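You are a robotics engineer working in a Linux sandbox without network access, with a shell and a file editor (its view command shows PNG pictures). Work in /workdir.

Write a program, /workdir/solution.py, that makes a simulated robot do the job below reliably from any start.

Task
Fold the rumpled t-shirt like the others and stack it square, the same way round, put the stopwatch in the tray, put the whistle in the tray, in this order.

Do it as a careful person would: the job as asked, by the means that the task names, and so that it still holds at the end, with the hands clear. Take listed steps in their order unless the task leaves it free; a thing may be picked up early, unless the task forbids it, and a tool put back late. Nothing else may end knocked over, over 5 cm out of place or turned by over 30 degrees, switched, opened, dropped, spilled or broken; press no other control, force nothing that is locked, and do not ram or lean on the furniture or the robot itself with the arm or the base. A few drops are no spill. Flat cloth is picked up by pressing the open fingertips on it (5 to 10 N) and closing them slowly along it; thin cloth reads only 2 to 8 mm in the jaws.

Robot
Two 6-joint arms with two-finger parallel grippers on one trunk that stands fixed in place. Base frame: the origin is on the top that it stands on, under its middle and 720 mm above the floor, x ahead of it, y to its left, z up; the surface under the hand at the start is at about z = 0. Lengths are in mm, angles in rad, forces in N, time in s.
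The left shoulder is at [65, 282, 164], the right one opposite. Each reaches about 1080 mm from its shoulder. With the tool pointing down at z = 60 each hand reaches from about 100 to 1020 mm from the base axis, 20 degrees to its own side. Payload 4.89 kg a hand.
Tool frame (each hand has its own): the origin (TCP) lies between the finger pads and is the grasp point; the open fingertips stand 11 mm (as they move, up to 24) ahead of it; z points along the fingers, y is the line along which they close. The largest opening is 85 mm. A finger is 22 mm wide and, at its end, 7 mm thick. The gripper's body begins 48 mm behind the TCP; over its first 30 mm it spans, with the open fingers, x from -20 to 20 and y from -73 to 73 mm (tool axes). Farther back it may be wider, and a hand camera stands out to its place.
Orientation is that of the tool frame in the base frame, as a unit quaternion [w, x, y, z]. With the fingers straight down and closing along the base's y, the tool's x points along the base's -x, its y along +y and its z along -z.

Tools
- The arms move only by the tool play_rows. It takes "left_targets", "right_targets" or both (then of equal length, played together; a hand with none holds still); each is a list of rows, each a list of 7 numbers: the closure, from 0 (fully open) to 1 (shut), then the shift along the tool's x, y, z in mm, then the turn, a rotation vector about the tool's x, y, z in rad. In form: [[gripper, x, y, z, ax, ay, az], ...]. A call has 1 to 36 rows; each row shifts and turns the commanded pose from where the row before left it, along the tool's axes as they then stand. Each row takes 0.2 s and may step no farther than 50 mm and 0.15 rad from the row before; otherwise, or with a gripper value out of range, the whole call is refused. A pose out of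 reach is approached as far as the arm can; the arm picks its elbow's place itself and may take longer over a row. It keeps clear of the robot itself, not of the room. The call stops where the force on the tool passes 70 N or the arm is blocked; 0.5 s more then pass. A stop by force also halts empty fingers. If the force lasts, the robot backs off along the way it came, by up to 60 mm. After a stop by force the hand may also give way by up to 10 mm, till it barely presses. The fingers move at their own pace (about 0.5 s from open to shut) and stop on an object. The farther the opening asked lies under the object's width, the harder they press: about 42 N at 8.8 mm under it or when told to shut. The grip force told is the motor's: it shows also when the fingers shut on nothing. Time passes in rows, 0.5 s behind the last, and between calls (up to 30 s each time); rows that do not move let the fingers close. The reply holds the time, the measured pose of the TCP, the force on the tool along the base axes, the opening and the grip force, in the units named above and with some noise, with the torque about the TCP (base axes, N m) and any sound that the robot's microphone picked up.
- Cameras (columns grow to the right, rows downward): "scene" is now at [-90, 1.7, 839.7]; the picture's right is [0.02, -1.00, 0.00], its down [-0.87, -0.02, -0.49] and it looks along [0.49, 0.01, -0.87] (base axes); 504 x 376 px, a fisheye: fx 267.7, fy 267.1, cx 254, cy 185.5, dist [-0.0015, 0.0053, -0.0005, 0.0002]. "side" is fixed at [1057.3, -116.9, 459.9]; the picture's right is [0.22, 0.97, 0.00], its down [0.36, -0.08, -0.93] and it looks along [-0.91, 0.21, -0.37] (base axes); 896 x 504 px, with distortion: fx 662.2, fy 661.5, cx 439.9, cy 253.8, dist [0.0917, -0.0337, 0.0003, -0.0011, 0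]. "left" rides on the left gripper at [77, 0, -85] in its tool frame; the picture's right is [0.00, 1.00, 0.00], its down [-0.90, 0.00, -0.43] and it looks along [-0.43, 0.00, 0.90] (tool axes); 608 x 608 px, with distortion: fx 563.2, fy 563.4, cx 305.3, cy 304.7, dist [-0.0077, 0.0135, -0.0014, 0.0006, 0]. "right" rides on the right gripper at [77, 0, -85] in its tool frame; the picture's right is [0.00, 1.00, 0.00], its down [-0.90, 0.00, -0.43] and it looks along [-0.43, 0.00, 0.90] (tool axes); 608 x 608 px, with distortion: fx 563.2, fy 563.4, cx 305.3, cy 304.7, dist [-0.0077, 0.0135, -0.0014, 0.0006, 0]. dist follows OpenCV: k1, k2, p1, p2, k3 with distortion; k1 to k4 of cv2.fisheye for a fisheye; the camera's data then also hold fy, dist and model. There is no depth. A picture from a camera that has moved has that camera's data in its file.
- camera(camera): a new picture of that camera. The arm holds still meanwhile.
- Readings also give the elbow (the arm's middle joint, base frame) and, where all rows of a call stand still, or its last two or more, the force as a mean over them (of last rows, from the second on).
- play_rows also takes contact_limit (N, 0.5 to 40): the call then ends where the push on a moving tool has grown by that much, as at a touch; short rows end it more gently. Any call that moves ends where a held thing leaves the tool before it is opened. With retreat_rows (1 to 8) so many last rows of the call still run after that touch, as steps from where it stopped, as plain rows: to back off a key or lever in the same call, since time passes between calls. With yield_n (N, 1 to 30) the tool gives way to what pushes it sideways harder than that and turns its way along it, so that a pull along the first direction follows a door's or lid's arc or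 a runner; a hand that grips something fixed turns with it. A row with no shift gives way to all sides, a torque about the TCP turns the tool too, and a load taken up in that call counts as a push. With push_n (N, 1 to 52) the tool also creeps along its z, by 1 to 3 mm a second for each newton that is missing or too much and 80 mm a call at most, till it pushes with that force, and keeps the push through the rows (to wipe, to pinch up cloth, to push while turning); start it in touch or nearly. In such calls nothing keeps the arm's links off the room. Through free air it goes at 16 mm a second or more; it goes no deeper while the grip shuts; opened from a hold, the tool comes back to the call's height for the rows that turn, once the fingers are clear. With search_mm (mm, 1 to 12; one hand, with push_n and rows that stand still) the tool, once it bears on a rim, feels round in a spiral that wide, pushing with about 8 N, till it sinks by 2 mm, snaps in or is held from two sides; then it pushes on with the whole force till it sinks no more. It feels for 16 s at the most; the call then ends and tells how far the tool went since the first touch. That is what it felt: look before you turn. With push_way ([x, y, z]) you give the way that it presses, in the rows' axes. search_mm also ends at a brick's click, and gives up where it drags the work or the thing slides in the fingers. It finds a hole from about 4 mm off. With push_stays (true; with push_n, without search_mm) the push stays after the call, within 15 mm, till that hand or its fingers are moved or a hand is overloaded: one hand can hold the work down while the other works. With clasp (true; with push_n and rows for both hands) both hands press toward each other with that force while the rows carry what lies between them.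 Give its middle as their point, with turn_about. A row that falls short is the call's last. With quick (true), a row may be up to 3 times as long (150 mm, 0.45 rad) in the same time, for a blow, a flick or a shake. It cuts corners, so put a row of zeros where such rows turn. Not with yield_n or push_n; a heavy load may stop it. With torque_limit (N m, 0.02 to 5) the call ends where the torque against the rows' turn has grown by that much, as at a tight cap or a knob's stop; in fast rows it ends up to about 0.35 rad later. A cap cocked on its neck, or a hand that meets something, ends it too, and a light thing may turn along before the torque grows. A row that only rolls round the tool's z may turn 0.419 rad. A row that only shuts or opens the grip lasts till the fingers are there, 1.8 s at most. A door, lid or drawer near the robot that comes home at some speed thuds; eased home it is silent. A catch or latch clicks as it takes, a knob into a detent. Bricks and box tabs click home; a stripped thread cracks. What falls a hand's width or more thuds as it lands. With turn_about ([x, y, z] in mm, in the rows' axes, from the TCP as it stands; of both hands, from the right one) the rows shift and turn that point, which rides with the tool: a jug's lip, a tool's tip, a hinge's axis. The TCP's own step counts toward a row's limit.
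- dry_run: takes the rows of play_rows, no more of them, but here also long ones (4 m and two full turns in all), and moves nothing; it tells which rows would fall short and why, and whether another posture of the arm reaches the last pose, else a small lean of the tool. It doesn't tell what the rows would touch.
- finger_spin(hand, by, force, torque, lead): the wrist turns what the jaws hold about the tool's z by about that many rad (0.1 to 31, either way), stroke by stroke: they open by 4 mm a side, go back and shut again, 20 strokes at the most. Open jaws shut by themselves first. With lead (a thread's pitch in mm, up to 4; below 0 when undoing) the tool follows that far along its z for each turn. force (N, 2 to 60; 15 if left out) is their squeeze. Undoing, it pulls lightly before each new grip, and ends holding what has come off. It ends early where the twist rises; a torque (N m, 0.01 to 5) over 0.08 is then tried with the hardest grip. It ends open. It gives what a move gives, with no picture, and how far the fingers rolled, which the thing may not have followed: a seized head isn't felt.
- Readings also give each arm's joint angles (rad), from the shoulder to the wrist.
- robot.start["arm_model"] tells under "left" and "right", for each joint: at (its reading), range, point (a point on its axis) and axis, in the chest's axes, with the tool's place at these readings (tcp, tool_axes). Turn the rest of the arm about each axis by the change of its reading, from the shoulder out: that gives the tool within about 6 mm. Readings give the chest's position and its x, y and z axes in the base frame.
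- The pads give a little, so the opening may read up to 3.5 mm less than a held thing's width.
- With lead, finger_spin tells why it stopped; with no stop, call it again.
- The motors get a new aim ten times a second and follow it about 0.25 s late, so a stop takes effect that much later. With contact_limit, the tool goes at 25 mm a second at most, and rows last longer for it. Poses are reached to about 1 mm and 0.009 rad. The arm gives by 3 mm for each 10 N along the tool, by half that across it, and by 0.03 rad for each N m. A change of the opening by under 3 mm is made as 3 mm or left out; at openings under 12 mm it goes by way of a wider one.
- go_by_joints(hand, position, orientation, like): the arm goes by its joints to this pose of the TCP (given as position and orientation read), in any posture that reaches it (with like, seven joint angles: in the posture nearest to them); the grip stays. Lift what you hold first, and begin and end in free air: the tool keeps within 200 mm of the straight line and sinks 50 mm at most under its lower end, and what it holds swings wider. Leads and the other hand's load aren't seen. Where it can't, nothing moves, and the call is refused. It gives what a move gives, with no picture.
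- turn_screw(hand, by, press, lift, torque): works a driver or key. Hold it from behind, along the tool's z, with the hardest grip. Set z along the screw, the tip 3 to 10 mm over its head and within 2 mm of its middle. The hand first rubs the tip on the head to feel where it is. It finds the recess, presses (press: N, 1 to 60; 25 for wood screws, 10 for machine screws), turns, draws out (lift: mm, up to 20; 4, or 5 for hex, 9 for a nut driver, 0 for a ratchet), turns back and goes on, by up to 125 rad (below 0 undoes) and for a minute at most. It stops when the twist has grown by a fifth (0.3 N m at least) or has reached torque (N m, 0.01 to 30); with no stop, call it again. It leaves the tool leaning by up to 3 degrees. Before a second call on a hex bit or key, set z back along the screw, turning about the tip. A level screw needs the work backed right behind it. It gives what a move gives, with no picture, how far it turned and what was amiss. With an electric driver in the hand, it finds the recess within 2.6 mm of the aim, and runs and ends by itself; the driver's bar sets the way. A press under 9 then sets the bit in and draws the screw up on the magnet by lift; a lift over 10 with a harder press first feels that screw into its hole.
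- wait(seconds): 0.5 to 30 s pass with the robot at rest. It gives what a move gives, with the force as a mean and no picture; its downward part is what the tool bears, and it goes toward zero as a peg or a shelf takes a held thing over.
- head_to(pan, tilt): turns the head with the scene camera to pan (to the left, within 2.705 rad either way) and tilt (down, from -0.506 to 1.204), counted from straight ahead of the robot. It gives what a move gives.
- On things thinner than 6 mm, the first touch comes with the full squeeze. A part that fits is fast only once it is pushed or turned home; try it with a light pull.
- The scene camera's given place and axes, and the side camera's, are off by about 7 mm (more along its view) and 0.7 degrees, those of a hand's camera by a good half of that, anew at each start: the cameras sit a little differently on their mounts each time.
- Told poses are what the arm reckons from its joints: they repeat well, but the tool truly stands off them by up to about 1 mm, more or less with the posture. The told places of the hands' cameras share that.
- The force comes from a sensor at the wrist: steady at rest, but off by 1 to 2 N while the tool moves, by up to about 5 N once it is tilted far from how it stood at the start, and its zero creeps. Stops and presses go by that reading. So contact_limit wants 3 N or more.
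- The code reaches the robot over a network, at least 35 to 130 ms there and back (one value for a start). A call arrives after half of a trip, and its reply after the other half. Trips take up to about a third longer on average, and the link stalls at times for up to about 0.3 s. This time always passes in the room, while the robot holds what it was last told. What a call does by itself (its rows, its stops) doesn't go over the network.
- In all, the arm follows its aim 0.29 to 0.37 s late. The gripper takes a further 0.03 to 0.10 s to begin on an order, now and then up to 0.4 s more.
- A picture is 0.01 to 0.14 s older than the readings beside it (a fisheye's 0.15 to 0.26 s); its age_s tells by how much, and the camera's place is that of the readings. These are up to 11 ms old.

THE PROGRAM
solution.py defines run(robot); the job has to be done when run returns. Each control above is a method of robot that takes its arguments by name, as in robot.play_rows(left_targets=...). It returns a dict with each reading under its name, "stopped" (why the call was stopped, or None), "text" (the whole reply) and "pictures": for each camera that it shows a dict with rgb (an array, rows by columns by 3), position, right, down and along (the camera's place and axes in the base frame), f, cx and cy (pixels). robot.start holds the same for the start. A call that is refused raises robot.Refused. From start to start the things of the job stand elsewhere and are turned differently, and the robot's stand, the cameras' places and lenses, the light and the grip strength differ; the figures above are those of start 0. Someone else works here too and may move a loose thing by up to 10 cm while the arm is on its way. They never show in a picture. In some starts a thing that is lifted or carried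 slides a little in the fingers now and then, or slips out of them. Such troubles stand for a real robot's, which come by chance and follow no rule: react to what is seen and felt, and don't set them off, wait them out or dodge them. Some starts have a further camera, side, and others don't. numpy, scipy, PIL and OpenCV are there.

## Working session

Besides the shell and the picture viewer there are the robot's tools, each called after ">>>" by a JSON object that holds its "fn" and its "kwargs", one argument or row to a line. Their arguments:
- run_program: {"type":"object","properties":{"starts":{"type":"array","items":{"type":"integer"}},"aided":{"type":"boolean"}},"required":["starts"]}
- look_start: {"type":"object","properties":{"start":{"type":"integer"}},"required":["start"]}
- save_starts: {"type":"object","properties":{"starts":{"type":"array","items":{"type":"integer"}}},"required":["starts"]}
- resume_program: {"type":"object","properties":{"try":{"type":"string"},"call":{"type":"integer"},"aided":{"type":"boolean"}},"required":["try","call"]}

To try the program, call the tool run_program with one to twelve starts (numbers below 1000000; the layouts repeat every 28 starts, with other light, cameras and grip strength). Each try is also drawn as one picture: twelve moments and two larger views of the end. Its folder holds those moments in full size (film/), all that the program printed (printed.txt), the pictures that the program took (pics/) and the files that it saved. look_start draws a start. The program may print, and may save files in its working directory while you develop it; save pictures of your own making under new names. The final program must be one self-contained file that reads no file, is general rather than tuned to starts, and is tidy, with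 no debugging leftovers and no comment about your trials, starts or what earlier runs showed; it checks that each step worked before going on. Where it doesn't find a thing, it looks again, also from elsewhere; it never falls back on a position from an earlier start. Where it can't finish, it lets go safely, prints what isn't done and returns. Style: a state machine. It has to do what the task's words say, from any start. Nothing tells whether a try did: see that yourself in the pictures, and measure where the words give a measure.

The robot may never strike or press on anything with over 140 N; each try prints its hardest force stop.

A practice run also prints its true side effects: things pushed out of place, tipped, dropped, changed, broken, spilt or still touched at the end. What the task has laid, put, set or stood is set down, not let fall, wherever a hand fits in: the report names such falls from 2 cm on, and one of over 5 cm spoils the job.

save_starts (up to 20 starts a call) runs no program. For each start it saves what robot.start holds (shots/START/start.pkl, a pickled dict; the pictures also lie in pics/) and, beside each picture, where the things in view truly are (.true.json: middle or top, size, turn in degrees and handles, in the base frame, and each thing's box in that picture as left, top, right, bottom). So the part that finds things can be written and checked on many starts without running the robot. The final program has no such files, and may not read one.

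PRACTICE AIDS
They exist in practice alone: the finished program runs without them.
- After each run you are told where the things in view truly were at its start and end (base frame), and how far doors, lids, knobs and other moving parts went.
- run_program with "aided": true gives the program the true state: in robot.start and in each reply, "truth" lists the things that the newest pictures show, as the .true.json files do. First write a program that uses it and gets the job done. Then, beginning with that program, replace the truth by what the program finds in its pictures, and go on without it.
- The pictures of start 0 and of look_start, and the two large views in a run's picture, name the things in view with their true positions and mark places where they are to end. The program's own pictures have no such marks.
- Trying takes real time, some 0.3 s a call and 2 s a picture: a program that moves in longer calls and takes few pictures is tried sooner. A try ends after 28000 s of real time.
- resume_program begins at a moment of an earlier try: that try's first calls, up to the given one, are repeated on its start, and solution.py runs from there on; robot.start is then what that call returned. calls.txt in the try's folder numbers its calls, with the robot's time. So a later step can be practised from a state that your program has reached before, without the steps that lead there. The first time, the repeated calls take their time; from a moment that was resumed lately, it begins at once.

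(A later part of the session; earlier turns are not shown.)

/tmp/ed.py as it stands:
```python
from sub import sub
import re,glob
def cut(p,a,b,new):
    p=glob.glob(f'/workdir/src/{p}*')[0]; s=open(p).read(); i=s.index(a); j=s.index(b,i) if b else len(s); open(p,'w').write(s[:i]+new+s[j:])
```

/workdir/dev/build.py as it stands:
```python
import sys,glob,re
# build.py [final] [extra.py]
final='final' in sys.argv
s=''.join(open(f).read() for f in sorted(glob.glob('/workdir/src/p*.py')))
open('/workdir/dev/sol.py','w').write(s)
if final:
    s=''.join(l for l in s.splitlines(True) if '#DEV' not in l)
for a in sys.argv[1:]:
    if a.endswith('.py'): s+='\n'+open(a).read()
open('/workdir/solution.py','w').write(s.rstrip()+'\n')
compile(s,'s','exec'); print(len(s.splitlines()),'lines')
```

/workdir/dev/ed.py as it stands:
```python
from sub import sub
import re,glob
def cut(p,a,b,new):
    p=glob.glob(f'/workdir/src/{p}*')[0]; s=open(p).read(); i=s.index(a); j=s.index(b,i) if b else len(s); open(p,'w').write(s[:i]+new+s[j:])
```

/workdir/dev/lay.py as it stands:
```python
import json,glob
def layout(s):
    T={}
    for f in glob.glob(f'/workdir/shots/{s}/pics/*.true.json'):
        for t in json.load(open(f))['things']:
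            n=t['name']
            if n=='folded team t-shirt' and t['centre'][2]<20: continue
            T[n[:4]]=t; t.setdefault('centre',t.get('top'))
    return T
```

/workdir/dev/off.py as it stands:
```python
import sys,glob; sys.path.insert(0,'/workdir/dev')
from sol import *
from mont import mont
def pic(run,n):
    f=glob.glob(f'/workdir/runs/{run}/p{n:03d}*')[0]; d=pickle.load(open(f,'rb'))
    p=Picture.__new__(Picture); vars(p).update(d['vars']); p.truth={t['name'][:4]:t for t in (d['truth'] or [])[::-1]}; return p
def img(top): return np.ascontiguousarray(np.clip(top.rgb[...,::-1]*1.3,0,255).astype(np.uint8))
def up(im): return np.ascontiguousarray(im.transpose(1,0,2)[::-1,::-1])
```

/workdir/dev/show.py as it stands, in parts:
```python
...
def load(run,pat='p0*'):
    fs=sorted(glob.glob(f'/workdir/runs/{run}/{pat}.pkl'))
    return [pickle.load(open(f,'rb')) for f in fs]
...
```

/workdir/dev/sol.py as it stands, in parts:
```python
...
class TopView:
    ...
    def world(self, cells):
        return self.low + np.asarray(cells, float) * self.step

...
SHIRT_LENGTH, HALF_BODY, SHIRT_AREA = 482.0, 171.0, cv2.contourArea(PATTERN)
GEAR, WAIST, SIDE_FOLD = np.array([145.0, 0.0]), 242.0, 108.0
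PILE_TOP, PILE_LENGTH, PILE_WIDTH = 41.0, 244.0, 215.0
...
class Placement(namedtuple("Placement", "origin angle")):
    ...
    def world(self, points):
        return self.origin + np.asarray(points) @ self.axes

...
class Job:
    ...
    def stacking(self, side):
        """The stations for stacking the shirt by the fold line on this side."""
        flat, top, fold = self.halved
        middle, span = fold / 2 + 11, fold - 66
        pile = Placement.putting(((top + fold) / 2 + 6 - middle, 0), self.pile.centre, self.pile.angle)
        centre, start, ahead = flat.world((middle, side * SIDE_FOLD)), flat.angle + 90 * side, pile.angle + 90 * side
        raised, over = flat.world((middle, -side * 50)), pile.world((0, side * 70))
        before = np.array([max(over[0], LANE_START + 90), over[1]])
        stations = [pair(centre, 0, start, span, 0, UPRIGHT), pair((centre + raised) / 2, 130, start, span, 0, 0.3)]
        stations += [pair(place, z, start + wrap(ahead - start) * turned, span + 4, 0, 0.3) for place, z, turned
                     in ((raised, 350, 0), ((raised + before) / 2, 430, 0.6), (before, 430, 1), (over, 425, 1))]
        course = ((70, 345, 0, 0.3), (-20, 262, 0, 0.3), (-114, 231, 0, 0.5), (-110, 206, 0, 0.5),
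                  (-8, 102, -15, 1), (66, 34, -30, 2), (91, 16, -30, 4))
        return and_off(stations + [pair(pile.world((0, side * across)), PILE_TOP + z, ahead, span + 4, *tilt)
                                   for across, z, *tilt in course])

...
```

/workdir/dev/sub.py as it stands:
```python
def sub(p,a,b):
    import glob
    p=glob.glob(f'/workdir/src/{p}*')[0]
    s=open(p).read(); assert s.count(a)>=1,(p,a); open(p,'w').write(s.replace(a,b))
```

```bash
cd /workdir && cat dev/m.py && python3 dev/m.py 037; python3 dev/m.py 034; python3 dev/m.py 035
```

```text
"""m.py RUN[,RUN]: true stack measures in the true pile frame"""
import sys,glob,re,pickle,numpy as np,math
sys.path.insert(0,'/workdir/dev')
from lay import layout
from sol import Placement,wrap
for run in sys.argv[1].split(','):
  for d in sorted(glob.glob(f'/workdir/runs/{run}_*'),key=lambda x:int(x.split('start')[1])):
    fs=sorted(glob.glob(d+'/p*check_stack_*t.pkl'))
    if not fs: print(d[-12:],'no stack'); continue
    T=pickle.load(open(fs[-1],'rb'))['truth']
    if not T: continue
    r=[t for t in T if 'rumpled' in t['name']][0]
    L=layout(int(d.split('start')[1])%28).get('fold')
    ps=[t for t in T if 'folded' in t['name'] and t['centre'][2]>20] or [L]
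    p=ps[0]
    if p is None: print('no pile'); continue
    key=[k for k in p if 'turn' in k or 'yaw' in k][0]
    F=Placement(np.array(p['centre'][:2]),p[key]-90)
    f=lambda a:np.round(F.pattern(np.array(a)[...,:2])).astype(int).tolist()
    log=open(d+'/log.txt').read()
    side=re.findall(r'stack from.*side (\S+)',log)
    C=sorted(f(r['corners']),key=lambda c:(c[0]>0,c[1]>0))
    est=re.findall(r'found pile \[(\S+), (\S+)\] (\S+)',log)[-1]
    print(d[-11:],side[-1:],'corners',C,'neck',f(r['neck']),'hem',f(r['own_corners'][:2]),'mid',f(r['centre']),'z',r['top_z'],'est',f([float(est[0]),float(est[1])]),round(wrap(float(est[2])-F.angle),1),re.findall(r'\{.*\}',log)[0])
37_start200 ['-1'] corners [[-116, -110], [-107, 106], [114, -107], [109, 87]] neck [-123, 6] hem [[-102, -31], [-94, 24]] mid [1, -5] z 78.0 est [0, -2] -0.4 {}
37_start205 ['-1'] corners [[-117, -98], [-114, 94], [122, -102], [122, 94]] neck [-106, 5] hem [[-111, -43], [-96, 16]] mid [14, -2] z 74.0 est [3, 2] -1.0 {}
37_start208 ['1'] corners [[-135, -76], [-124, 117], [106, -86], [118, 104]] neck [-112, -8] hem [[-120, 17], [-117, 91]] mid [3, 13] z 78.0 est [-1, 6] -0.3 {}
37_start213 ['1'] corners [[-130, -98], [-124, 112], [125, -89], [127, 103]] neck [-92, -10] hem [[-124, -36], [-111, 49]] mid [12, 7] z 68.0 est [0, 1] -0.6 {}
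37_start215 ['-1'] corners [[-106, -109], [-97, 100], [127, -108], [124, 95]] neck [-113, -2] hem [[-93, -25], [-91, 26]] mid [14, -6] z 70.0 est [4, -1] -0.1 {}
37_start217 ['1'] corners [[-120, -104], [-120, 105], [112, -94], [115, 98]] neck [-121, 3] hem [[-113, -27], [-118, 61]] mid [0, 3] z 70.0 est [-5, 3] -0.6 {}
37_start219 ['1'] corners [[-119, -91], [-111, 98], [121, -94], [120, 103]] neck [-116, -1] hem [[-102, -3], [-102, 28]] mid [9, 3] z 71.0 est [1, -1] -0.2 {}
37_start220 ['1'] corners [[-125, -98], [-116, 101], [114, -90], [119, 96]] neck [-115, 1] hem [[-118, -26], [-108, 33]] mid [3, 2] z 69.0 est [1, -1] -1.2 {}
37_start222 ['1'] corners [[-120, -100], [-111, 107], [116, -96], [113, 100]] neck [-125, -8] hem [[-92, 0], [-113, 57]] mid [2, 5] z 69.0 est [-3, 0] -0.6 {}
37_start236 ['1'] corners [[-126, -92], [-125, 106], [109, -86], [119, 104]] neck [-112, -5] hem [[-123, -7], [-124, 61]] mid [2, 7] z 70.0 est [-2, 0] 0.6 {}
37_start241 ['1'] corners [[-132, -84], [-124, 109], [108, -85], [115, 102]] neck [-131, 6] hem [[-122, -4], [-113, 46]] mid [-4, 10] z 80.0 est [-3, 6] -0.7 {}
37_start247 ['1'] corners [[-113, -90], [-115, 108], [120, -79], [121, 106]] neck [-115, -3] hem [[-105, -9], [-110, 52]] mid [5, 10] z 72.0 est [1, 4] 0.5 {}
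034_start85 ['-1'] corners [[-113, -100], [-105, 105], [115, -101], [122, 91]] neck [-118, 3] hem [[-115, -51], [-101, 12]] mid [4, -1] z 73.0 est [-1, 2] -1.0 {}
034_start86 ['-1'] corners [[-126, -98], [-115, 105], [111, -103], [86, 102]] neck [-102, -3] hem [[-122, -36], [-115, 30]] mid [8, 0] z 84.0 est [1, 3] -2.0 {}
034_start87 ['-1'] corners [[-116, -108], [-115, 94], [123, -102], [121, 82]] neck [-107, -2] hem [[-119, -68], [-106, -3]] mid [9, -7] z 75.0 est [-1, -2] -0.8 {}
034_start91 ['-1'] corners [[-112, -110], [-107, 96], [124, -108], [115, 90]] neck [-113, -9] hem [[-113, -63], [-103, 0]] mid [7, -9] z 73.0 est [3, -4] -0.2 {}
034_start92 ['-1'] corners [[-110, -91], [-101, 98], [121, -96], [129, 101]] neck [-108, 0] hem [[-107, -49], [-78, 6]] mid [16, 0] z 72.0 est [4, 4] 0.6 {}
034_start95 ['-1'] corners [[-118, -100], [-111, 104], [108, -100], [121, 103]] neck [-123, 0] hem [[-96, -15], [-98, 30]] mid [4, 2] z 71.0 est [-1, 4] 0.0 {}
034_start96 ['1'] corners [[-110, -81], [-117, 105], [126, -88], [115, 107]] neck [-116, -4] hem [[-88, 16], [-119, 71]] mid [9, 6] z 84.0 est [-1, 0] -0.3 {}
034_start98 ['-1'] corners [[-109, -98], [-100, 106], [124, -94], [129, 97]] neck [-97, -2] hem [[-107, -32], [-94, 43]] mid [18, 4] z 71.0 est [2, 6] 1.0 {}
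34_start100 ['-1'] corners [[-116, -101], [-108, 91], [123, -112], [109, 84]] neck [-104, -16] hem [[-106, -31], [-97, 23]] mid [15, -10] z 82.0 est [7, -5] -0.3 {}
34_start104 ['-1'] corners [[-114, -98], [-110, 97], [115, -107], [123, 97]] neck [-114, 0] hem [[-111, -40], [-93, 23]] mid [10, -1] z 71.0 est [-3, 3] -0.4 {}
34_start105 ['1'] corners [[-96, -109], [-99, 102], [133, -102], [126, 107]] neck [-107, 0] hem [[-74, -20], [-83, 61]] mid [20, 2] z 70.0 est [4, 0] -0.1 {}
34_start108 ['1'] corners [[-119, -94], [-112, 111], [128, -95], [134, 104]] neck [-92, -3] hem [[-114, -29], [-107, 56]] mid [18, 6] z 67.0 est [5, 2] -0.9 {}
35_start114 ['-1'] corners [[-114, -95], [-89, 108], [120, -104], [136, 73]] neck [-113, 6] hem [[-94, -24], [-95, 16]] mid [12, -5] z 74.0 est [-3, 2] -2.0 {}
35_start116 ['-1'] corners [[-105, -101], [-119, 87], [121, -99], [119, 99]] neck [-116, 0] hem [[-106, -44], [-91, 8]] mid [9, 0] z 72.0 est [-2, 2] -0.4 {}
35_start117 ['-1'] corners [[-117, -102], [-110, 107], [116, -105], [124, 91]] neck [-121, 8] hem [[-98, -38], [-97, 17]] mid [5, -3] z 71.0 est [-5, 2] -0.5 {}
35_start118 ['1'] corners [[-99, -100], [-103, 108], [132, -94], [127, 104]] neck [-103, -4] hem [[-93, -26], [-102, 56]] mid [18, 2] z 73.0 est [5, 1] -0.4 {}
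35_start121 ['1'] corners [[-105, -96], [-90, 107], [128, -99], [133, 103]] neck [-109, 8] hem [[-90, -14], [-91, 53]] mid [17, 4] z 69.0 est [2, -3] -0.5 {}
35_start122 ['1'] corners [[-111, -81], [-108, 108], [119, -94], [129, 104]] neck [-122, 9] hem [[-81, -5], [-55, 59]] mid [11, 8] z 76.0 est [4, 2] -1.1 {}
35_start125 ['1'] corners [[-127, -91], [-121, 105], [119, -89], [116, 102]] neck [-116, -13] hem [[-121, -20], [-113, 48]] mid [1, 4] z 81.0 est [-2, 4] -0.4 {}
35_start127 ['1'] corners [[-119, -99], [-112, 101], [126, -95], [122, 96]] neck [-114, -13] hem [[-105, -21], [-110, 45]] mid [8, -2] z 70.0 est [1, -4] -0.1 {}
35_start128 ['-1'] corners [[-116, -110], [-125, 97], [116, -101], [96, 92]] neck [-110, 1] hem [[-118, -60], [-122, 21]] mid [4, -6] z 79.0 est [-4, 0] -1.1 {}
35_start129 ['1'] corners [[-113, -92], [-111, 121], [124, -82], [123, 102]] neck [-101, -15] hem [[-110, 4], [-96, 105]] mid [11, 11] z 82.0 est [1, 6] -0.5 {}
35_start142 ['-1'] corners [[-117, -100], [-109, 94], [116, -111], [123, 79]] neck [-114, -1] hem [[-108, -44], [-104, 8]] mid [8, -9] z 72.0 est [1, -2] -2.0 {}
35_start156 ['-1'] corners [[-126, -104], [-126, 93], [107, -112], [103, 86]] neck [-126, -6] hem [[-122, -57], [-109, 28]] mid [-3, -8] z 78.0 est [-2, -1] -1.9 {}
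```

```bash
cd /workdir && grep -h "STACK\|stack from" runs/03[457]_*/log.txt | cut -c1-200; cat dev/st.py
```

```text
  stack from [[300.03, 389.3, 0.0], [490.82, 391.29, 0.0]] side -1
  STACK [-132.3, -116.23] [118.21, 101.44] logo [13.44, -19.56] -3.2 fill 0.83 creases 0.01
  stack from [[569.91, -401.41, 0.0], [379.71, -403.26, 0.0]] side -1
  STACK [-120.22, -112.99] [136.61, 105.67] logo [23.53, -4.75] -1.16 fill 0.92 creases 0.0
  stack from [[364.47, -233.06, 0.0], [554.86, -231.26, 0.0]] side 1
  STACK [-116.02, -107.09] [134.14, 109.98] logo [21.64, -2.9] -0.64 fill 0.92 creases 0.0
  stack from [[380.89, -209.78, 0.0], [569.08, -211.35, 0.0]] side 1
  STACK [-117.31, -100.92] [132.23, 112.6] logo [39.27, -3.99] 0.67 fill 0.95 creases 0.0
  stack from [[560.4, -363.39, 0.0], [371.41, -362.02, 0.0]] side -1
  STACK [-126.0, -106.0] [124.0, 106.0] logo [14.0, 5.6] 1.42 fill 0.91 creases 0.0
  stack from [[271.27, 296.15, 0.0], [462.76, 302.71, 0.0]] side -1
  STACK [-130.0, -120.0] [126.0, 100.0] logo [26.0, -18.0] 0.74 fill 0.84 creases 0.01
  stack from [[569.78, -309.0, 0.0], [379.18, -308.76, 0.0]] side -1
  STACK [-118.27, -106.39] [133.62, 106.14] logo [27.69, 8.4] 3.69 fill 0.91 creases 0.0
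  stack from [[566.01, -177.34, 0.0], [374.82, -178.98, 0.0]] side -1
  STACK [-132.02, -107.59] [121.41, 109.86] logo [11.69, 6.65] 2.35 fill 0.92 creases 0.0
  stack from [[567.5, -368.01, 0.0], [373.51, -365.87, 0.0]] side -1
  STACK [-128.39, -118.61] [130.2, 101.16] logo [13.61, -4.74] -1.67 fill 0.9 creases 0.0
  stack from [[573.94, -358.53, 0.0], [375.17, -361.96, 0.0]] side -1
  STACK [-124.0, -108.0] [128.0, 106.0] logo [12.67, -4.5] -1.56 fill 0.93 creases 0.0
  stack from [[376.02, -287.39, 0.0], [564.62, -286.08, 0.0]] side 1
  STACK [-124.25, -100.18] [126.19, 108.71] logo [19.48, -9.18] -1.49 fill 0.93 creases 0.01
  stack from [[569.92, -337.79, 0.0], [377.54, -334.53, 0.0]] side -1
  STACK [-114.0, -116.0] [130.0, 100.0] logo [29.0, -13.0] 0.24 fill 0.95 creases 0.01
  stack from [[273.18, 298.26, 0.0], [468.35, 301.86, 0.0]] side -1
  STACK [-122.0, -112.0] [140.0, 102.0] logo [20.0, -2.0] -3.42 fill 0.82 creases 0.0
  stack from [[563.25, -357.05, 0.0], [370.25, -356.76, 0.0]] side -1
  STACK [-125.61, -105.92] [126.84, 105.01] logo [19.03, -0.38] -0.01 fill 0.92 creases 0.0
  stack from [[577.62, -402.83, 0.0], [385.25, -406.3, 0.0]] side -1
  STACK [-121.46, -105.18] [135.51, 109.49] logo [14.43, 8.41] -1.52 fill 0.93 creases 0.0
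  stack from [[371.74, -185.64, 0.0], [560.13, -187.55, 0.0]] side 1
  STACK [-117.6, -107.44] [133.53, 112.11] logo [26.33, -4.31] -0.38 fill 0.92 creases 0.0
  stack from [[377.05, -218.87, 0.0], [569.72, -211.67, 0.0]] side 1
  STACK [-124.53, -106.54] [131.56, 110.97] logo [18.22, -2.89] -3.81 fill 0.92 creases 0.0
  stack from [[375.15, -172.99, 0.0], [570.07, -178.66, 0.0]] side 1
  STACK [-126.95, -96.79] [128.75, 109.82] logo [13.15, 8.9] -0.95 fill 0.93 creases 0.02
  stack from [[373.67, -203.95, 0.0], [567.07, -204.37, 0.0]] side 1
  STACK [-130.19, -100.93] [119.31, 108.35] logo [15.4, -7.22] 0.62 fill 0.93 creases 0.01
  stack from [[369.97, -194.5, 0.0], [566.36, -192.88, 0.0]] side 1
  STACK [-128.1, -110.53] [128.51, 102.57] logo [18.86, -12.52] 0.64 fill 0.93 creases 0.0
  stack from [[295.89, 380.61, 0.0], [481.25, 384.17, 0.0]] side -1
  STACK [-119.85, -111.5] [131.44, 102.83] logo [24.85, 3.9] -9.8 fill 0.82 creases 0.01
  stack from [[385.22, -232.58, 0.0], [565.62, -233.98, 0.0]] side 1
  STACK [-122.33, -99.2] [127.89, 124.2] logo [34.55, -10.38] -2.78 fill 0.91 creases 0.03
  stack from [[278.38, 312.12, 0.0], [468.57, 310.57, 0.0]] side -1
  STACK [-126.0, -108.0] [124.0, 104.0] logo [13.78, 0.67] -2.56 fill 0.82 creases 0.0
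  stack from [[291.56, 374.93, 0.0], [482.76, 376.26, 0.0]] side -1
  STACK [-136.31, -113.83] [123.14, 108.17] logo [7.23, -5.91] -0.92 fill 0.82 creases 0.01
  stack from [[575.7, -345.79, 0.0], [376.73, -348.91, 0.0]] side -1
  STACK [-132.54, -110.69] [118.22, 108.4] logo [2.49, -0.68] -3.77 fill 0.92 creases 0.0
  stack from [[561.73, -406.81, 0.0], [370.33, -406.19, 0.0]] side -1
  STACK [-128.75, -110.64] [126.88, 101.82] logo [17.98, -1.26] -2.6 fill 0.92 creases 0.0
  stack from [[374.58, -258.96, 0.0], [560.37, -260.66, 0.0]] side 1
  STACK [-135.76, -99.0] [118.6, 115.61] logo [21.17, -9.63] -1.4 fill 0.91 creases 0.01
  stack from [[367.06, -233.13, 0.0], [551.25, -234.78, 0.0]] side 1
  STACK [-130.46, -105.03] [128.19, 113.92] logo [34.51, -1.41] 2.97 fill 0.93 creases 0.0
  stack from [[584.4, -415.73, 0.0], [390.03, -419.26, 0.0]] side -1
  STACK [-132.18, -110.8] [124.07, 107.91] logo [9.93, -5.58] -3.57 fill 0.92 creases 0.01
  stack from [[368.87, -240.78, 0.0], [555.07, -240.83, 0.0]] side 1
  STACK [-138.5, -110.45] [119.35, 113.77] logo [12.31, -4.14] -2.28 fill 0.91 creases 0.01
  stack from [[377.99, -263.39, 0.0], [571.19, -263.32, 0.0]] side 1
  STACK [-126.31, -100.57] [125.46, 105.9] logo [16.94, -5.65] -0.23 fill 0.92 creases 0.02
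  stack from [[388.84, -218.43, 0.0], [578.0, -214.56, 0.0]] side 1
  STACK [-129.52, -105.73] [121.67, 111.41] logo [13.85, -2.19] -1.82 fill 0.92 creases 0.0
  stack from [[375.46, -240.24, 0.0], [571.66, -238.78, 0.0]] side 1
  STACK [-135.09, -97.82] [119.46, 108.75] logo [3.44, -8.09] 0.3 fill 0.92 creases 0.0
  stack from [[369.39, -263.52, 0.0], [555.39, -263.62, 0.0]] side 1
  STACK [-132.79, -102.91] [122.92, 113.5] logo [18.51, -11.86] -5.36 fill 0.93 creases 0.01
  stack from [[371.9, -227.11, 0.0], [568.1, -228.49, 0.0]] side 1
  STACK [-138.35, -98.02] [119.39, 114.39] logo [13.01, 8.33] 1.95 fill 0.91 creases 0.01
  stack from [[376.53, -265.67, 0.0], [567.73, -265.88, 0.0]] side 1
  STACK [-126.83, -98.37] [122.14, 114.51] logo [15.91, -1.05] -0.35 fill 0.91 creases 0.01
"""st.py RUNPREFIX: final stacks, top view aligned on the pile + side crop"""
import sys,glob,re,os; sys.path.insert(0,'/workdir/dev')
from off import *
ims=[]
for d in sorted(sum([glob.glob(f'/workdir/runs/{r}*') for r in sys.argv[1].split(',')],[]),key=lambda x:(x[:17],int(x.split('start')[1]))):
    log=open(d+'/log.txt').read()
    m=re.findall(r'found pile \[(.*?), (.*?)\] (\S+)',log)
    if not m: continue
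    x,y,a=map(float,m[-1]); fr=Placement(np.array([x,y]),a)
    for f in sorted(glob.glob(d+'/p*check_stack*pkl')):
        p=pic(os.path.basename(d),int(os.path.basename(f)[1:4]))
        if 'side' in f or 'scene' in f:
            if 'scene' in f or len(sys.argv)<3: continue
            px,_=p.project(at_height(rectangle(fr.origin,a,270,250),50)); c=(px.min(0)+px.max(0))/2; w=int(np.ptp(px[:,0]))
            im=cv2.resize(cv2.getRectSubPix(np.ascontiguousarray(p.rgb[...,::-1]),(w,w),tuple(map(float,c))),(340,340))
        else:
            top=TopView((-170,-170),(170,170),1.0,0); top.grid=at_height(fr.world(top.grid[...,:2]),59); top.add(p)
            im=img(top); cv2.rectangle(im,(170-122,170-107),(170+122,170+107),(0,255,0)); im=np.ascontiguousarray(im.transpose(1,0,2))
        cv2.putText(im,os.path.basename(d),(3,13),0,0.45,(0,255,255),1); ims.append(im)
mont(ims,5 if len(sys.argv)<3 else 4,'/workdir/v/a.png')
```

```bash
cd /workdir && python3 - <<'E'
import pickle,glob
for d in sorted(glob.glob('runs/037*'))[:2]:
    f=sorted(glob.glob(d+'/p*check_stack_*t.pkl'))[-1]
    for t in pickle.load(open(f,'rb'))['truth']: print(t)
for d in sorted(glob.glob('runs/03[457]*')):
    f=sorted(glob.glob(d+'/p*check_stack_*t.pkl'))[-1]
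    T=pickle.load(open(f,'rb'))['truth']
    print(d[5:],[t.get('size') for t in T if 'shirt' in t['name']])
E
```

```text
{'name': 'rumpled team t-shirt', 'centre': [477.0, 172.0, 53.0], 'corners': [[614.0, 106.0, 60.0], [556.0, 291.0, 61.0], [343.0, 249.0, 44.0], [394.0, 39.0, 48.0]], 'top_z': 78.0, 'own_corners': [[386.0, 119.0, 43.0], [378.0, 174.0, 43.0], [481.0, 143.0, 42.0], [434.0, 171.0, 59.0]], 'lies_open': 0.29, 'neck': [355.0, 149.0, 37.0]}
{'name': 'stopwatch', 'centre': [76.0, -72.0, 10.0], 'size': [46.0, 64.0, 20.0], 'yaw': -165.0, 'tilt': 0, 'foot_top_z': [0.0, 20.0]}
{'name': 'match tray', 'top': [197.0, 176.0, 4.0], 'size': [154.0, 109.0], 'yaw': -1.0}
{'name': 'whistle', 'centre': [231.0, 317.0, 9.0], 'size': [45.0, 22.0, 18.0], 'yaw': 79.0, 'tilt': 0, 'foot_top_z': [0.0, 18.0]}
{'name': 'folded team t-shirt', 'centre': [475.0, 177.0, 31.0], 'size': [215.0, 244.0, 21.0], 'yaw': 106.0, 'tilt': 0, 'foot_top_z': [21.0, 41.0]}
{'name': 'folded team t-shirt', 'centre': [465.0, 164.0, 10.0], 'size': [215.0, 244.0, 21.0], 'yaw': 104.0, 'tilt': 0, 'foot_top_z': [-2.0, 22.0]}
{'name': 'rumpled team t-shirt', 'centre': [508.0, 105.0, 53.0], 'corners': [[635.0, 174.0, 58.0], [405.0, 227.0, 52.0], [359.0, 41.0, 53.0], [591.0, -17.0, 64.0]], 'top_z': 74.0, 'own_corners': [[377.0, 93.0, 52.0], [405.0, 147.0, 43.0], [493.0, 68.0, 42.0], [481.0, 122.0, 51.0]], 'lies_open': 0.29, 'neck': [393.0, 139.0, 50.0]}
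{'name': 'stopwatch', 'centre': [194.0, 0.0, 10.0], 'size': [46.0, 64.0, 20.0], 'yaw': 68.0, 'tilt': 0, 'foot_top_z': [0.0, 20.0]}
{'name': 'match tray', 'top': [202.0, 258.0, 4.0], 'size': [154.0, 109.0], 'yaw': -33.0}
{'name': 'whistle', 'centre': [346.0, 315.0, 9.0], 'size': [45.0, 22.0, 18.0], 'yaw': -71.0, 'tilt': 0, 'foot_top_z': [0.0, 18.0]}
{'name': 'folded team t-shirt', 'centre': [495.0, 110.0, 31.0], 'size': [215.0, 244.0, 21.0], 'yaw': 77.0, 'tilt': 0, 'foot_top_z': [21.0, 41.0]}
{'name': 'folded team t-shirt', 'centre': [485.0, 112.0, 10.0], 'size': [215.0, 244.0, 21.0], 'yaw': 74.0, 'tilt': 0, 'foot_top_z': [-2.0, 22.0]}
034_start100 [None, [215.0, 244.0, 21.0], [215.0, 244.0, 21.0]]
034_start104 [None, [215.0, 244.0, 21.0], [215.0, 244.0, 21.0]]
034_start105 [None, [215.0, 244.0, 21.0], [215.0, 244.0, 21.0]]
034_start108 [None, [215.0, 244.0, 21.0], [215.0, 244.0, 21.0]]
034_start85 [None, [215.0, 244.0, 21.0], [215.0, 244.0, 21.0]]
034_start86 [None, [215.0, 244.0, 21.0], [215.0, 244.0, 21.0]]
034_start87 [None, [215.0, 244.0, 21.0], [215.0, 244.0, 21.0]]
034_start91 [None, [215.0, 244.0, 21.0], [215.0, 244.0, 21.0]]
034_start92 [None, [215.0, 244.0, 21.0], [215.0, 244.0, 21.0]]
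034_start95 [None, [215.0, 244.0, 21.0], [215.0, 244.0, 21.0]]
034_start96 [None, [215.0, 244.0, 21.0], [215.0, 244.0, 21.0]]
034_start98 [None, [215.0, 244.0, 21.0], [215.0, 244.0, 21.0]]
035_start114 [None, [215.0, 244.0, 21.0], [215.0, 244.0, 21.0]]
035_start116 [None, [215.0, 244.0, 21.0], [215.0, 244.0, 21.0]]
035_start117 [None, [215.0, 244.0, 21.0], [215.0, 244.0, 21.0]]
035_start118 [None, [215.0, 244.0, 21.0], [215.0, 244.0, 21.0]]
035_start121 [None, [215.0, 244.0, 21.0], [215.0, 244.0, 21.0]]
035_start122 [None, [215.0, 244.0, 21.0], [215.0, 244.0, 21.0]]
035_start125 [None, [215.0, 244.0, 21.0], [215.0, 244.0, 21.0]]
035_start127 [None, [215.0, 244.0, 21.0], [215.0, 244.0, 21.0]]
035_start128 [None, [215.0, 244.0, 21.0], [215.0, 244.0, 21.0]]
035_start129 [None, [215.0, 244.0, 21.0], [215.0, 244.0, 21.0]]
035_start142 [None, [215.0, 244.0, 21.0], [215.0, 244.0, 21.0]]
035_start156 [None, [215.0, 244.0, 21.0], [215.0, 244.0, 21.0]]
037_start200 [None, [215.0, 244.0, 21.0], [215.0, 244.0, 21.0]]
037_start205 [None, [215.0, 244.0, 21.0], [215.0, 244.0, 21.0]]
037_start208 [None, [215.0, 244.0, 21.0], [215.0, 244.0, 21.0]]
037_start213 [None, [215.0, 244.0, 21.0], [215.0, 244.0, 21.0]]
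037_start215 [None, [215.0, 244.0, 21.0], [215.0, 244.0, 21.0]]
037_start217 [None, [215.0, 244.0, 21.0], [215.0, 244.0, 21.0]]
037_start219 [None, [215.0, 244.0, 21.0], [215.0, 244.0, 21.0]]
037_start220 [None, [215.0, 244.0, 21.0], [215.0, 244.0, 21.0]]
037_start222 [None, [215.0, 244.0, 21.0], [215.0, 244.0, 21.0]]
037_start236 [None, [215.0, 244.0, 21.0], [215.0, 244.0, 21.0]]
037_start241 [None, [215.0, 244.0, 21.0], [215.0, 244.0, 21.0]]
037_start247 [None, [215.0, 244.0, 21.0], [215.0, 244.0, 21.0]]
```

```bash
cd /workdir && cp -r src src_037 && PYTHONPATH=dev:$PYTHONPATH python3 - <<'E'
from ed import *
sub('p6','(top + fold) / 2 + 6 - middle','(top + fold) / 2 + 4 - middle')
sub('p6','pile.world((0, side * 70))','pile.world((0, side * 65))')
sub('p6','''((70, 345, 0, 0.3), (-20, 262, 0, 0.3), (-114, 231, 0, 0.5), (-110, 206, 0, 0.5),
                  (-8, 102, -15, 1), (66, 34, -30, 2), (91, 16, -30, 4))''','''((65, 345, 0, 0.3), (-25, 262, 0, 0.3), (-118, 231, 0, 0.5), (-114, 206, 0, 0.5),
                  (-11, 102, -15, 1), (64, 34, -30, 2), (90, 16, -30, 4))''')
sub('p4','242.0, 108.0','243.0, 108.0')
E
python3 dev/build.py; cat dev/s2.sh
```

```text
1709 lines
for d in $(ls -dv runs/$1*); do printf "\n%s: " ${d#runs/}; grep -E "STATE|SETBACK|lane|  spread |  flat|  halved|STACK" $d/log.txt | awk '/^STATE/{if($2!="inspect"&&$2!="pat_down"&&$2!="set_down"&&$2!="look_over"&&$2!="survey")printf "%s@%d ",$2,$3; next}/lane/{printf "lane %d ",$2; next}/  spread/{printf "%s ",$2; next}/  flat/{printf "(%s) ",$7; next}/SETBACK/{printf "!%s! ",substr($0,9,50); next}{gsub(/\.[0-9]+/,""); sub(/creases.*/,""); printf "%s",$0}'; done; echo
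```

>>> {"fn": "run_program", "kwargs": {
  "starts": [254,268,259,252,253,255,257,258,262,263,266,270],
  "aided": true
}}

```text
start 254: the program ran to its end; ended at 487 s after 195 calls; force stops 0; side effects: none; picture: runs/038_start254/film.png
truly, at the start (base frame, mm): rumpled team t-shirt middle [207.0, 187.0, 26.0], its own corners (two of the hem, then the upper outer ends) [[160.0, 150.0, 6.0], [173.0, 202.0, 2.0], [225.0, 157.0, 1.0], [166.0, 327.0, 7.0]], the middle of its top edge [235.0, 234.0, 2.0], 20% lying open; stopwatch middle [253.0, -133.0, 10.0], turned -4.0 degrees; match tray top [304.0, -290.0, 4.0], turned -92.0 degrees; whistle middle [301.0, -439.0, 9.0], turned -87.0 degrees; leaflet middle [727.0, 50.0, 133.0], turned 90.0 degrees; tray middle [304.0, -290.0, 15.0], turned -92.0 degrees
truly, at the end (base frame, mm): rumpled team t-shirt middle [53.0, -192.0, 53.0], its own corners (two of the hem, then the upper outer ends) [[171.0, -140.0, 43.0], [160.0, -198.0, 43.0], [83.0, -151.0, 42.0], [68.0, -218.0, 57.0]], the middle of its top edge [175.0, -193.0, 48.0], 27% lying open; stopwatch middle [305.0, -321.0, 14.0], turned -2.0 degrees; match tray top [304.0, -290.0, 4.0], turned -92.0 degrees; whistle middle [299.0, -260.0, 13.0], turned -72.0 degrees; leaflet middle [727.0, 50.0, 133.0], turned 90.0 degrees
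Setback in spread: an arm fell short

start 268: the program ran to its end; ended at 440 s after 200 calls; force stops 0; side effects: none; picture: runs/038_start268/film.png
truly, at the start (base frame, mm): rumpled team t-shirt middle [279.0, 210.0, 26.0], its own corners (two of the hem, then the upper outer ends) [[222.0, 196.0, 6.0], [255.0, 238.0, 2.0], [284.0, 176.0, 1.0], [300.0, 355.0, 7.0]], the middle of its top edge [325.0, 242.0, 2.0], 20% lying open; stopwatch middle [384.0, -50.0, 10.0], turned 116.0 degrees; match tray top [369.0, -330.0, 4.0], turned 172.0 degrees; whistle middle [419.0, -178.0, 9.0], turned -115.0 degrees; leaflet middle [777.0, 100.0, 133.0], turned 90.0 degrees; tray middle [369.0, -330.0, 15.0], turned 172.0 degrees
truly, at the end (base frame, mm): rumpled team t-shirt middle [69.0, -199.0, 54.0], its own corners (two of the hem, then the upper outer ends) [[183.0, -138.0, 43.0], [128.0, -238.0, 57.0], [114.0, -174.0, 43.0], [90.0, -239.0, 62.0]], the middle of its top edge [195.0, -178.0, 45.0], 30% lying open; stopwatch middle [388.0, -335.0, 14.0], turned 82.0 degrees; match tray top [369.0, -330.0, 4.0], turned 171.0 degrees; whistle middle [322.0, -321.0, 13.0], turned -124.0 degrees; leaflet middle [777.0, 100.0, 133.0], turned 90.0 degrees; tray middle [369.0, -330.0, 15.0], turned 171.0 degrees
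Setback in pick_up: the whistle isn't well in the hand

start 259: the program ran to its end; ended at 267 s after 143 calls; force stops 0; side effects: none; picture: runs/038_start259/film.png
truly, at the start (base frame, mm): rumpled team t-shirt middle [389.0, 18.0, 26.0], its own corners (two of the hem, then the upper outer ends) [[432.0, 59.0, 6.0], [424.0, 6.0, 2.0], [368.0, 46.0, 1.0], [442.0, -118.0, 7.0]], the middle of its top edge [365.0, -32.0, 2.0], 21% lying open; stopwatch middle [235.0, 397.0, 10.0], turned -121.0 degrees; match tray top [226.0, 622.0, 4.0], turned 19.0 degrees; whistle middle [480.0, 640.0, 9.0], turned 28.0 degrees; tray middle [226.0, 622.0, 15.0], turned 19.0 degrees
truly, at the end (base frame, mm): rumpled team t-shirt middle [500.0, 379.0, 52.0], its own corners (two of the hem, then the upper outer ends) [[371.0, 376.0, 43.0], [408.0, 439.0, 43.0], [458.0, 358.0, 42.0], [495.0, 416.0, 52.0]], the middle of its top edge [388.0, 427.0, 46.0], 29% lying open; stopwatch middle [252.0, 628.0, 14.0], turned -70.0 degrees; match tray top [226.0, 622.0, 4.0], turned 19.0 degrees; whistle middle [182.0, 619.0, 13.0], turned -169.0 degrees; folded team t-shirt middle [495.0, 384.0, 31.0], turned 67.0 degrees; folded team t-shirt middle [485.0, 380.0, 10.0], turned 64.0 degrees
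Setback in pick_up: the stopwatch is no longer where it was
Setback in set_down: stopped in row 7 (left hand): the held thing left the tool; the commanded pose is now the measured one

start 252: the program ran to its end; ended at 243 s after 123 calls; force stops 0; side effects: none; picture: runs/038_start252/film.png
truly, at the start (base frame, mm): rumpled team t-shirt middle [376.0, -319.0, 26.0], its own corners (two of the hem, then the upper outer ends) [[434.0, -306.0, 6.0], [400.0, -348.0, 2.0], [372.0, -285.0, 1.0], [353.0, -464.0, 7.0]], the middle of its top edge [330.0, -350.0, 2.0], 21% lying open; stopwatch middle [206.0, 53.0, 10.0], turned 140.0 degrees; match tray top [214.0, 258.0, 4.0], turned -89.0 degrees; whistle middle [421.0, 385.0, 9.0], turned -13.0 degrees; folded team t-shirt middle [493.0, 163.0, 31.0], turned 107.0 degrees; folded team t-shirt middle [484.0, 150.0, 10.0], turned 104.0 degrees
truly, at the end (base frame, mm): rumpled team t-shirt middle [498.0, 162.0, 52.0], its own corners (two of the hem, then the upper outer ends) [[392.0, 87.0, 42.0], [365.0, 190.0, 42.0], [500.0, 130.0, 48.0], [466.0, 188.0, 42.0]], the middle of its top edge [386.0, 124.0, 53.0], 30% lying open; stopwatch middle [212.0, 226.0, 14.0], turned -180.0 degrees; match tray top [214.0, 258.0, 4.0], turned -90.0 degrees; whistle middle [225.0, 293.0, 13.0], turned -49.0 degrees; folded team t-shirt middle [493.0, 163.0, 31.0], turned 107.0 degrees; folded team t-shirt middle [484.0, 150.0, 10.0], turned 104.0 degrees; tray middle [214.0, 258.0, 15.0], turned -90.0 degrees
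Setback in pick_up: the whistle is no longer where it was

start 253: the program ran to its end; ended at 244 s after 113 calls; force stops 0; side effects: none; picture: runs/038_start253/film.png
truly, at the start (base frame, mm): rumpled team t-shirt middle [348.0, -226.0, 26.0], its own corners (two of the hem, then the upper outer ends) [[407.0, -215.0, 6.0], [371.0, -255.0, 2.0], [345.0, -191.0, 1.0], [319.0, -369.0, 7.0]], the middle of its top edge [301.0, -255.0, 2.0], 20% lying open; stopwatch middle [106.0, -36.0, 10.0], turned -33.0 degrees; match tray top [220.0, 288.0, 4.0], turned 127.0 degrees; whistle middle [433.0, 413.0, 9.0], turned 94.0 degrees; folded team t-shirt middle [493.0, 157.0, 31.0], turned 91.0 degrees; folded team t-shirt middle [484.0, 152.0, 10.0], turned 89.0 degrees
truly, at the end (base frame, mm): rumpled team t-shirt middle [506.0, 155.0, 52.0], its own corners (two of the hem, then the upper outer ends) [[388.0, 110.0, 43.0], [408.0, 163.0, 43.0], [486.0, 118.0, 42.0], [481.0, 172.0, 54.0]], the middle of its top edge [382.0, 157.0, 46.0], 28% lying open; stopwatch middle [203.0, 314.0, 14.0], turned -145.0 degrees; match tray top [220.0, 288.0, 4.0], turned 127.0 degrees; whistle middle [229.0, 265.0, 13.0], turned 95.0 degrees; folded team t-shirt middle [493.0, 157.0, 31.0], turned 91.0 degrees; folded team t-shirt middle [484.0, 152.0, 10.0], turned 89.0 degrees; tray middle [220.0, 288.0, 15.0], turned 127.0 degrees

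start 255: the program ran to its end; ended at 260 s after 116 calls; force stops 0; side effects: none; picture: runs/038_start255/film.png
truly, at the start (base frame, mm): rumpled team t-shirt middle [352.0, -155.0, 26.0], its own corners (two of the hem, then the upper outer ends) [[405.0, -128.0, 6.0], [382.0, -177.0, 2.0], [339.0, -123.0, 1.0], [365.0, -301.0, 7.0]], the middle of its top edge [315.0, -197.0, 2.0], 21% lying open; stopwatch middle [95.0, 99.0, 10.0], turned 172.0 degrees; match tray top [246.0, 340.0, 4.0], turned 88.0 degrees; whistle middle [397.0, 486.0, 9.0], turned -125.0 degrees; folded team t-shirt middle [526.0, 261.0, 31.0], turned 93.0 degrees; folded team t-shirt middle [517.0, 256.0, 10.0], turned 90.0 degrees; tray middle [246.0, 340.0, 15.0], turned 88.0 degrees
truly, at the end (base frame, mm): rumpled team t-shirt middle [537.0, 261.0, 52.0], its own corners (two of the hem, then the upper outer ends) [[429.0, 219.0, 43.0], [423.0, 284.0, 43.0], [503.0, 223.0, 42.0], [523.0, 277.0, 61.0]], the middle of its top edge [412.0, 250.0, 43.0], 28% lying open; stopwatch middle [247.0, 377.0, 14.0], turned -2.0 degrees; match tray top [246.0, 340.0, 4.0], turned 88.0 degrees; whistle middle [269.0, 295.0, 13.0], turned -70.0 degrees; folded team t-shirt middle [526.0, 261.0, 31.0], turned 93.0 degrees; folded team t-shirt middle [517.0, 256.0, 10.0], turned 90.0 degrees; tray middle [246.0, 340.0, 15.0], turned 88.0 degrees

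start 257: the program ran to its end; ended at 340 s after 176 calls; force stops 0; side effects: match tray was pushed out of place; picture: runs/038_start257/film.png
truly, at the start (base frame, mm): rumpled team t-shirt middle [355.0, -300.0, 26.0], its own corners (two of the hem, then the upper outer ends) [[404.0, -267.0, 6.0], [388.0, -318.0, 2.0], [339.0, -269.0, 1.0], [385.0, -443.0, 7.0]], the middle of its top edge [323.0, -346.0, 2.0], 20% lying open; stopwatch middle [248.0, 47.0, 10.0], turned 105.0 degrees; match tray top [208.0, 265.0, 4.0], turned 180.0 degrees; whistle middle [189.0, 383.0, 9.0], turned 165.0 degrees; folded team t-shirt middle [527.0, 107.0, 31.0], turned 88.0 degrees; folded team t-shirt middle [518.0, 106.0, 10.0], turned 85.0 degrees; tray middle [208.0, 265.0, 15.0], turned 180.0 degrees
truly, at the end (base frame, mm): rumpled team t-shirt middle [537.0, 107.0, 52.0], its own corners (two of the hem, then the upper outer ends) [[420.0, 70.0, 44.0], [429.0, 135.0, 43.0], [507.0, 71.0, 42.0], [518.0, 110.0, 62.0]], the middle of its top edge [414.0, 108.0, 46.0], 28% lying open; stopwatch middle [55.0, 240.0, 14.0], turned -5.0 degrees; match tray top [79.0, 206.0, 4.0], turned 115.0 degrees; whistle middle [89.0, 178.0, 10.0], turned 18.0 degrees; folded team t-shirt middle [527.0, 107.0, 31.0], turned 88.0 degrees; folded team t-shirt middle [518.0, 106.0, 10.0], turned 85.0 degrees
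Setback in set_down: stopped in row 1 (right hand): the held thing left the tool; the commanded pose is now the measured one
Setback in set_down: the tray is no longer where it was

start 258: the program ran to its end; ended at 234 s after 111 calls; force stops 0; side effects: none; picture: runs/038_start258/film.png
truly, at the start (base frame, mm): rumpled team t-shirt middle [350.0, -267.0, 26.0], its own corners (two of the hem, then the upper outer ends) [[396.0, -229.0, 6.0], [384.0, -281.0, 2.0], [331.0, -238.0, 1.0], [393.0, -406.0, 7.0]], the middle of its top edge [323.0, -315.0, 2.0], 21% lying open; stopwatch middle [161.0, 57.0, 10.0], turned -1.0 degrees; match tray top [204.0, 227.0, 4.0], turned 25.0 degrees; whistle middle [344.0, 396.0, 9.0], turned 75.0 degrees; folded team t-shirt middle [480.0, 126.0, 31.0], turned 112.0 degrees; folded team t-shirt middle [472.0, 115.0, 10.0], turned 109.0 degrees
truly, at the end (base frame, mm): rumpled team t-shirt middle [490.0, 126.0, 52.0], its own corners (two of the hem, then the upper outer ends) [[394.0, 46.0, 43.0], [383.0, 145.0, 49.0], [493.0, 86.0, 56.0], [446.0, 145.0, 42.0]], the middle of its top edge [379.0, 85.0, 49.0], 29% lying open; stopwatch middle [227.0, 235.0, 14.0], turned 115.0 degrees; match tray top [204.0, 227.0, 4.0], turned 25.0 degrees; whistle middle [173.0, 212.0, 13.0], turned 90.0 degrees; folded team t-shirt middle [480.0, 126.0, 31.0], turned 112.0 degrees; folded team t-shirt middle [472.0, 115.0, 10.0], turned 109.0 degrees; tray middle [204.0, 227.0, 15.0], turned 25.0 degrees

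start 262: the program ran to its end; ended at 231 s after 116 calls; force stops 0; side effects: none; picture: runs/038_start262/film.png
truly, at the start (base frame, mm): rumpled team t-shirt middle [419.0, -228.0, 26.0], its own corners (two of the hem, then the upper outer ends) [[478.0, -227.0, 6.0], [436.0, -261.0, 2.0], [422.0, -193.0, 1.0], [366.0, -364.0, 7.0]], the middle of its top edge [367.0, -249.0, 2.0], 21% lying open; stopwatch middle [257.0, 65.0, 10.0], turned 87.0 degrees; match tray top [202.0, 201.0, 4.0], turned -110.0 degrees; whistle middle [219.0, 346.0, 9.0], turned 116.0 degrees; folded team t-shirt middle [512.0, 127.0, 31.0], turned 100.0 degrees; folded team t-shirt middle [500.0, 115.0, 10.0], turned 97.0 degrees
truly, at the end (base frame, mm): rumpled team t-shirt middle [523.0, 129.0, 53.0], its own corners (two of the hem, then the upper outer ends) [[420.0, 89.0, 45.0], [396.0, 149.0, 46.0], [507.0, 118.0, 49.0], [487.0, 168.0, 42.0]], the middle of its top edge [405.0, 102.0, 48.0], 29% lying open; stopwatch middle [211.0, 222.0, 14.0], turned 160.0 degrees; match tray top [202.0, 201.0, 4.0], turned -110.0 degrees; whistle middle [180.0, 168.0, 13.0], turned 133.0 degrees; folded team t-shirt middle [512.0, 128.0, 31.0], turned 100.0 degrees; folded team t-shirt middle [500.0, 115.0, 10.0], turned 97.0 degrees; tray middle [202.0, 201.0, 15.0], turned -110.0 degrees

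start 263: the program ran to its end; ended at 240 s after 113 calls; force stops 0; side effects: none; picture: runs/038_start263/film.png
truly, at the start (base frame, mm): rumpled team t-shirt middle [362.0, -281.0, 26.0], its own corners (two of the hem, then the upper outer ends) [[410.0, -246.0, 6.0], [395.0, -298.0, 2.0], [344.0, -251.0, 1.0], [396.0, -423.0, 7.0]], the middle of its top edge [331.0, -328.0, 2.0], 20% lying open; stopwatch middle [165.0, -34.0, 10.0], turned 137.0 degrees; match tray top [245.0, 335.0, 4.0], turned 80.0 degrees; whistle middle [430.0, 388.0, 9.0], turned -72.0 degrees; folded team t-shirt middle [489.0, 143.0, 31.0], turned 90.0 degrees; folded team t-shirt middle [480.0, 140.0, 10.0], turned 87.0 degrees
truly, at the end (base frame, mm): rumpled team t-shirt middle [502.0, 142.0, 52.0], its own corners (two of the hem, then the upper outer ends) [[383.0, 99.0, 43.0], [396.0, 164.0, 43.0], [490.0, 109.0, 42.0], [477.0, 163.0, 47.0]], the middle of its top edge [379.0, 151.0, 47.0], 29% lying open; stopwatch middle [252.0, 360.0, 14.0], turned 170.0 degrees; match tray top [245.0, 335.0, 4.0], turned 80.0 degrees; whistle middle [242.0, 286.0, 13.0], turned -34.0 degrees; folded team t-shirt middle [489.0, 143.0, 31.0], turned 90.0 degrees; folded team t-shirt middle [480.0, 140.0, 10.0], turned 87.0 degrees; tray middle [245.0, 335.0, 15.0], turned 80.0 degrees

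start 266: the program ran to its end; ended at 242 s after 112 calls; force stops 0; side effects: none; picture: runs/038_start266/film.png
truly, at the start (base frame, mm): rumpled team t-shirt middle [393.0, -116.0, 26.0], its own corners (two of the hem, then the upper outer ends) [[449.0, -95.0, 6.0], [420.0, -141.0, 2.0], [384.0, -82.0, 1.0], [388.0, -262.0, 7.0]], the middle of its top edge [351.0, -152.0, 2.0], 20% lying open; stopwatch middle [244.0, 98.0, 10.0], turned -45.0 degrees; match tray top [201.0, 235.0, 4.0], turned -4.0 degrees; whistle middle [476.0, 542.0, 9.0], turned 97.0 degrees; folded team t-shirt middle [482.0, 175.0, 31.0], turned 89.0 degrees; folded team t-shirt middle [473.0, 173.0, 10.0], turned 86.0 degrees
truly, at the end (base frame, mm): rumpled team t-shirt middle [493.0, 173.0, 52.0], its own corners (two of the hem, then the upper outer ends) [[377.0, 133.0, 43.0], [379.0, 199.0, 43.0], [475.0, 132.0, 42.0], [471.0, 186.0, 60.0]], the middle of its top edge [371.0, 182.0, 48.0], 28% lying open; stopwatch middle [231.0, 231.0, 14.0], turned -94.0 degrees; match tray top [201.0, 235.0, 4.0], turned -4.0 degrees; whistle middle [160.0, 237.0, 13.0], turned 81.0 degrees; folded team t-shirt middle [482.0, 175.0, 31.0], turned 89.0 degrees; folded team t-shirt middle [473.0, 173.0, 10.0], turned 86.0 degrees; tray middle [201.0, 235.0, 15.0], turned -4.0 degrees

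start 270: the program ran to its end; ended at 235 s after 111 calls; force stops 0; side effects: none; picture: runs/038_start270/film.png
truly, at the start (base frame, mm): rumpled team t-shirt middle [391.0, -221.0, 26.0], its own corners (two of the hem, then the upper outer ends) [[439.0, -187.0, 6.0], [424.0, -238.0, 2.0], [374.0, -191.0, 1.0], [424.0, -363.0, 7.0]], the middle of its top edge [360.0, -268.0, 2.0], 20% lying open; stopwatch middle [106.0, -5.0, 10.0], turned -117.0 degrees; match tray top [193.0, 209.0, 4.0], turned -67.0 degrees; whistle middle [319.0, 437.0, 9.0], turned -57.0 degrees
truly, at the end (base frame, mm): rumpled team t-shirt middle [527.0, 216.0, 52.0], its own corners (two of the hem, then the upper outer ends) [[420.0, 165.0, 43.0], [404.0, 222.0, 43.0], [518.0, 199.0, 52.0], [501.0, 257.0, 42.0]], the middle of its top edge [412.0, 183.0, 51.0], 29% lying open; stopwatch middle [183.0, 241.0, 14.0], turned -157.0 degrees; match tray top [193.0, 209.0, 4.0], turned -67.0 degrees; whistle middle [226.0, 182.0, 13.0], turned -46.0 degrees; folded team t-shirt middle [512.0, 204.0, 31.0], turned 102.0 degrees; folded team t-shirt middle [501.0, 192.0, 10.0], turned 99.0 degrees; tray middle [193.0, 209.0, 15.0], turned -67.0 degrees
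```

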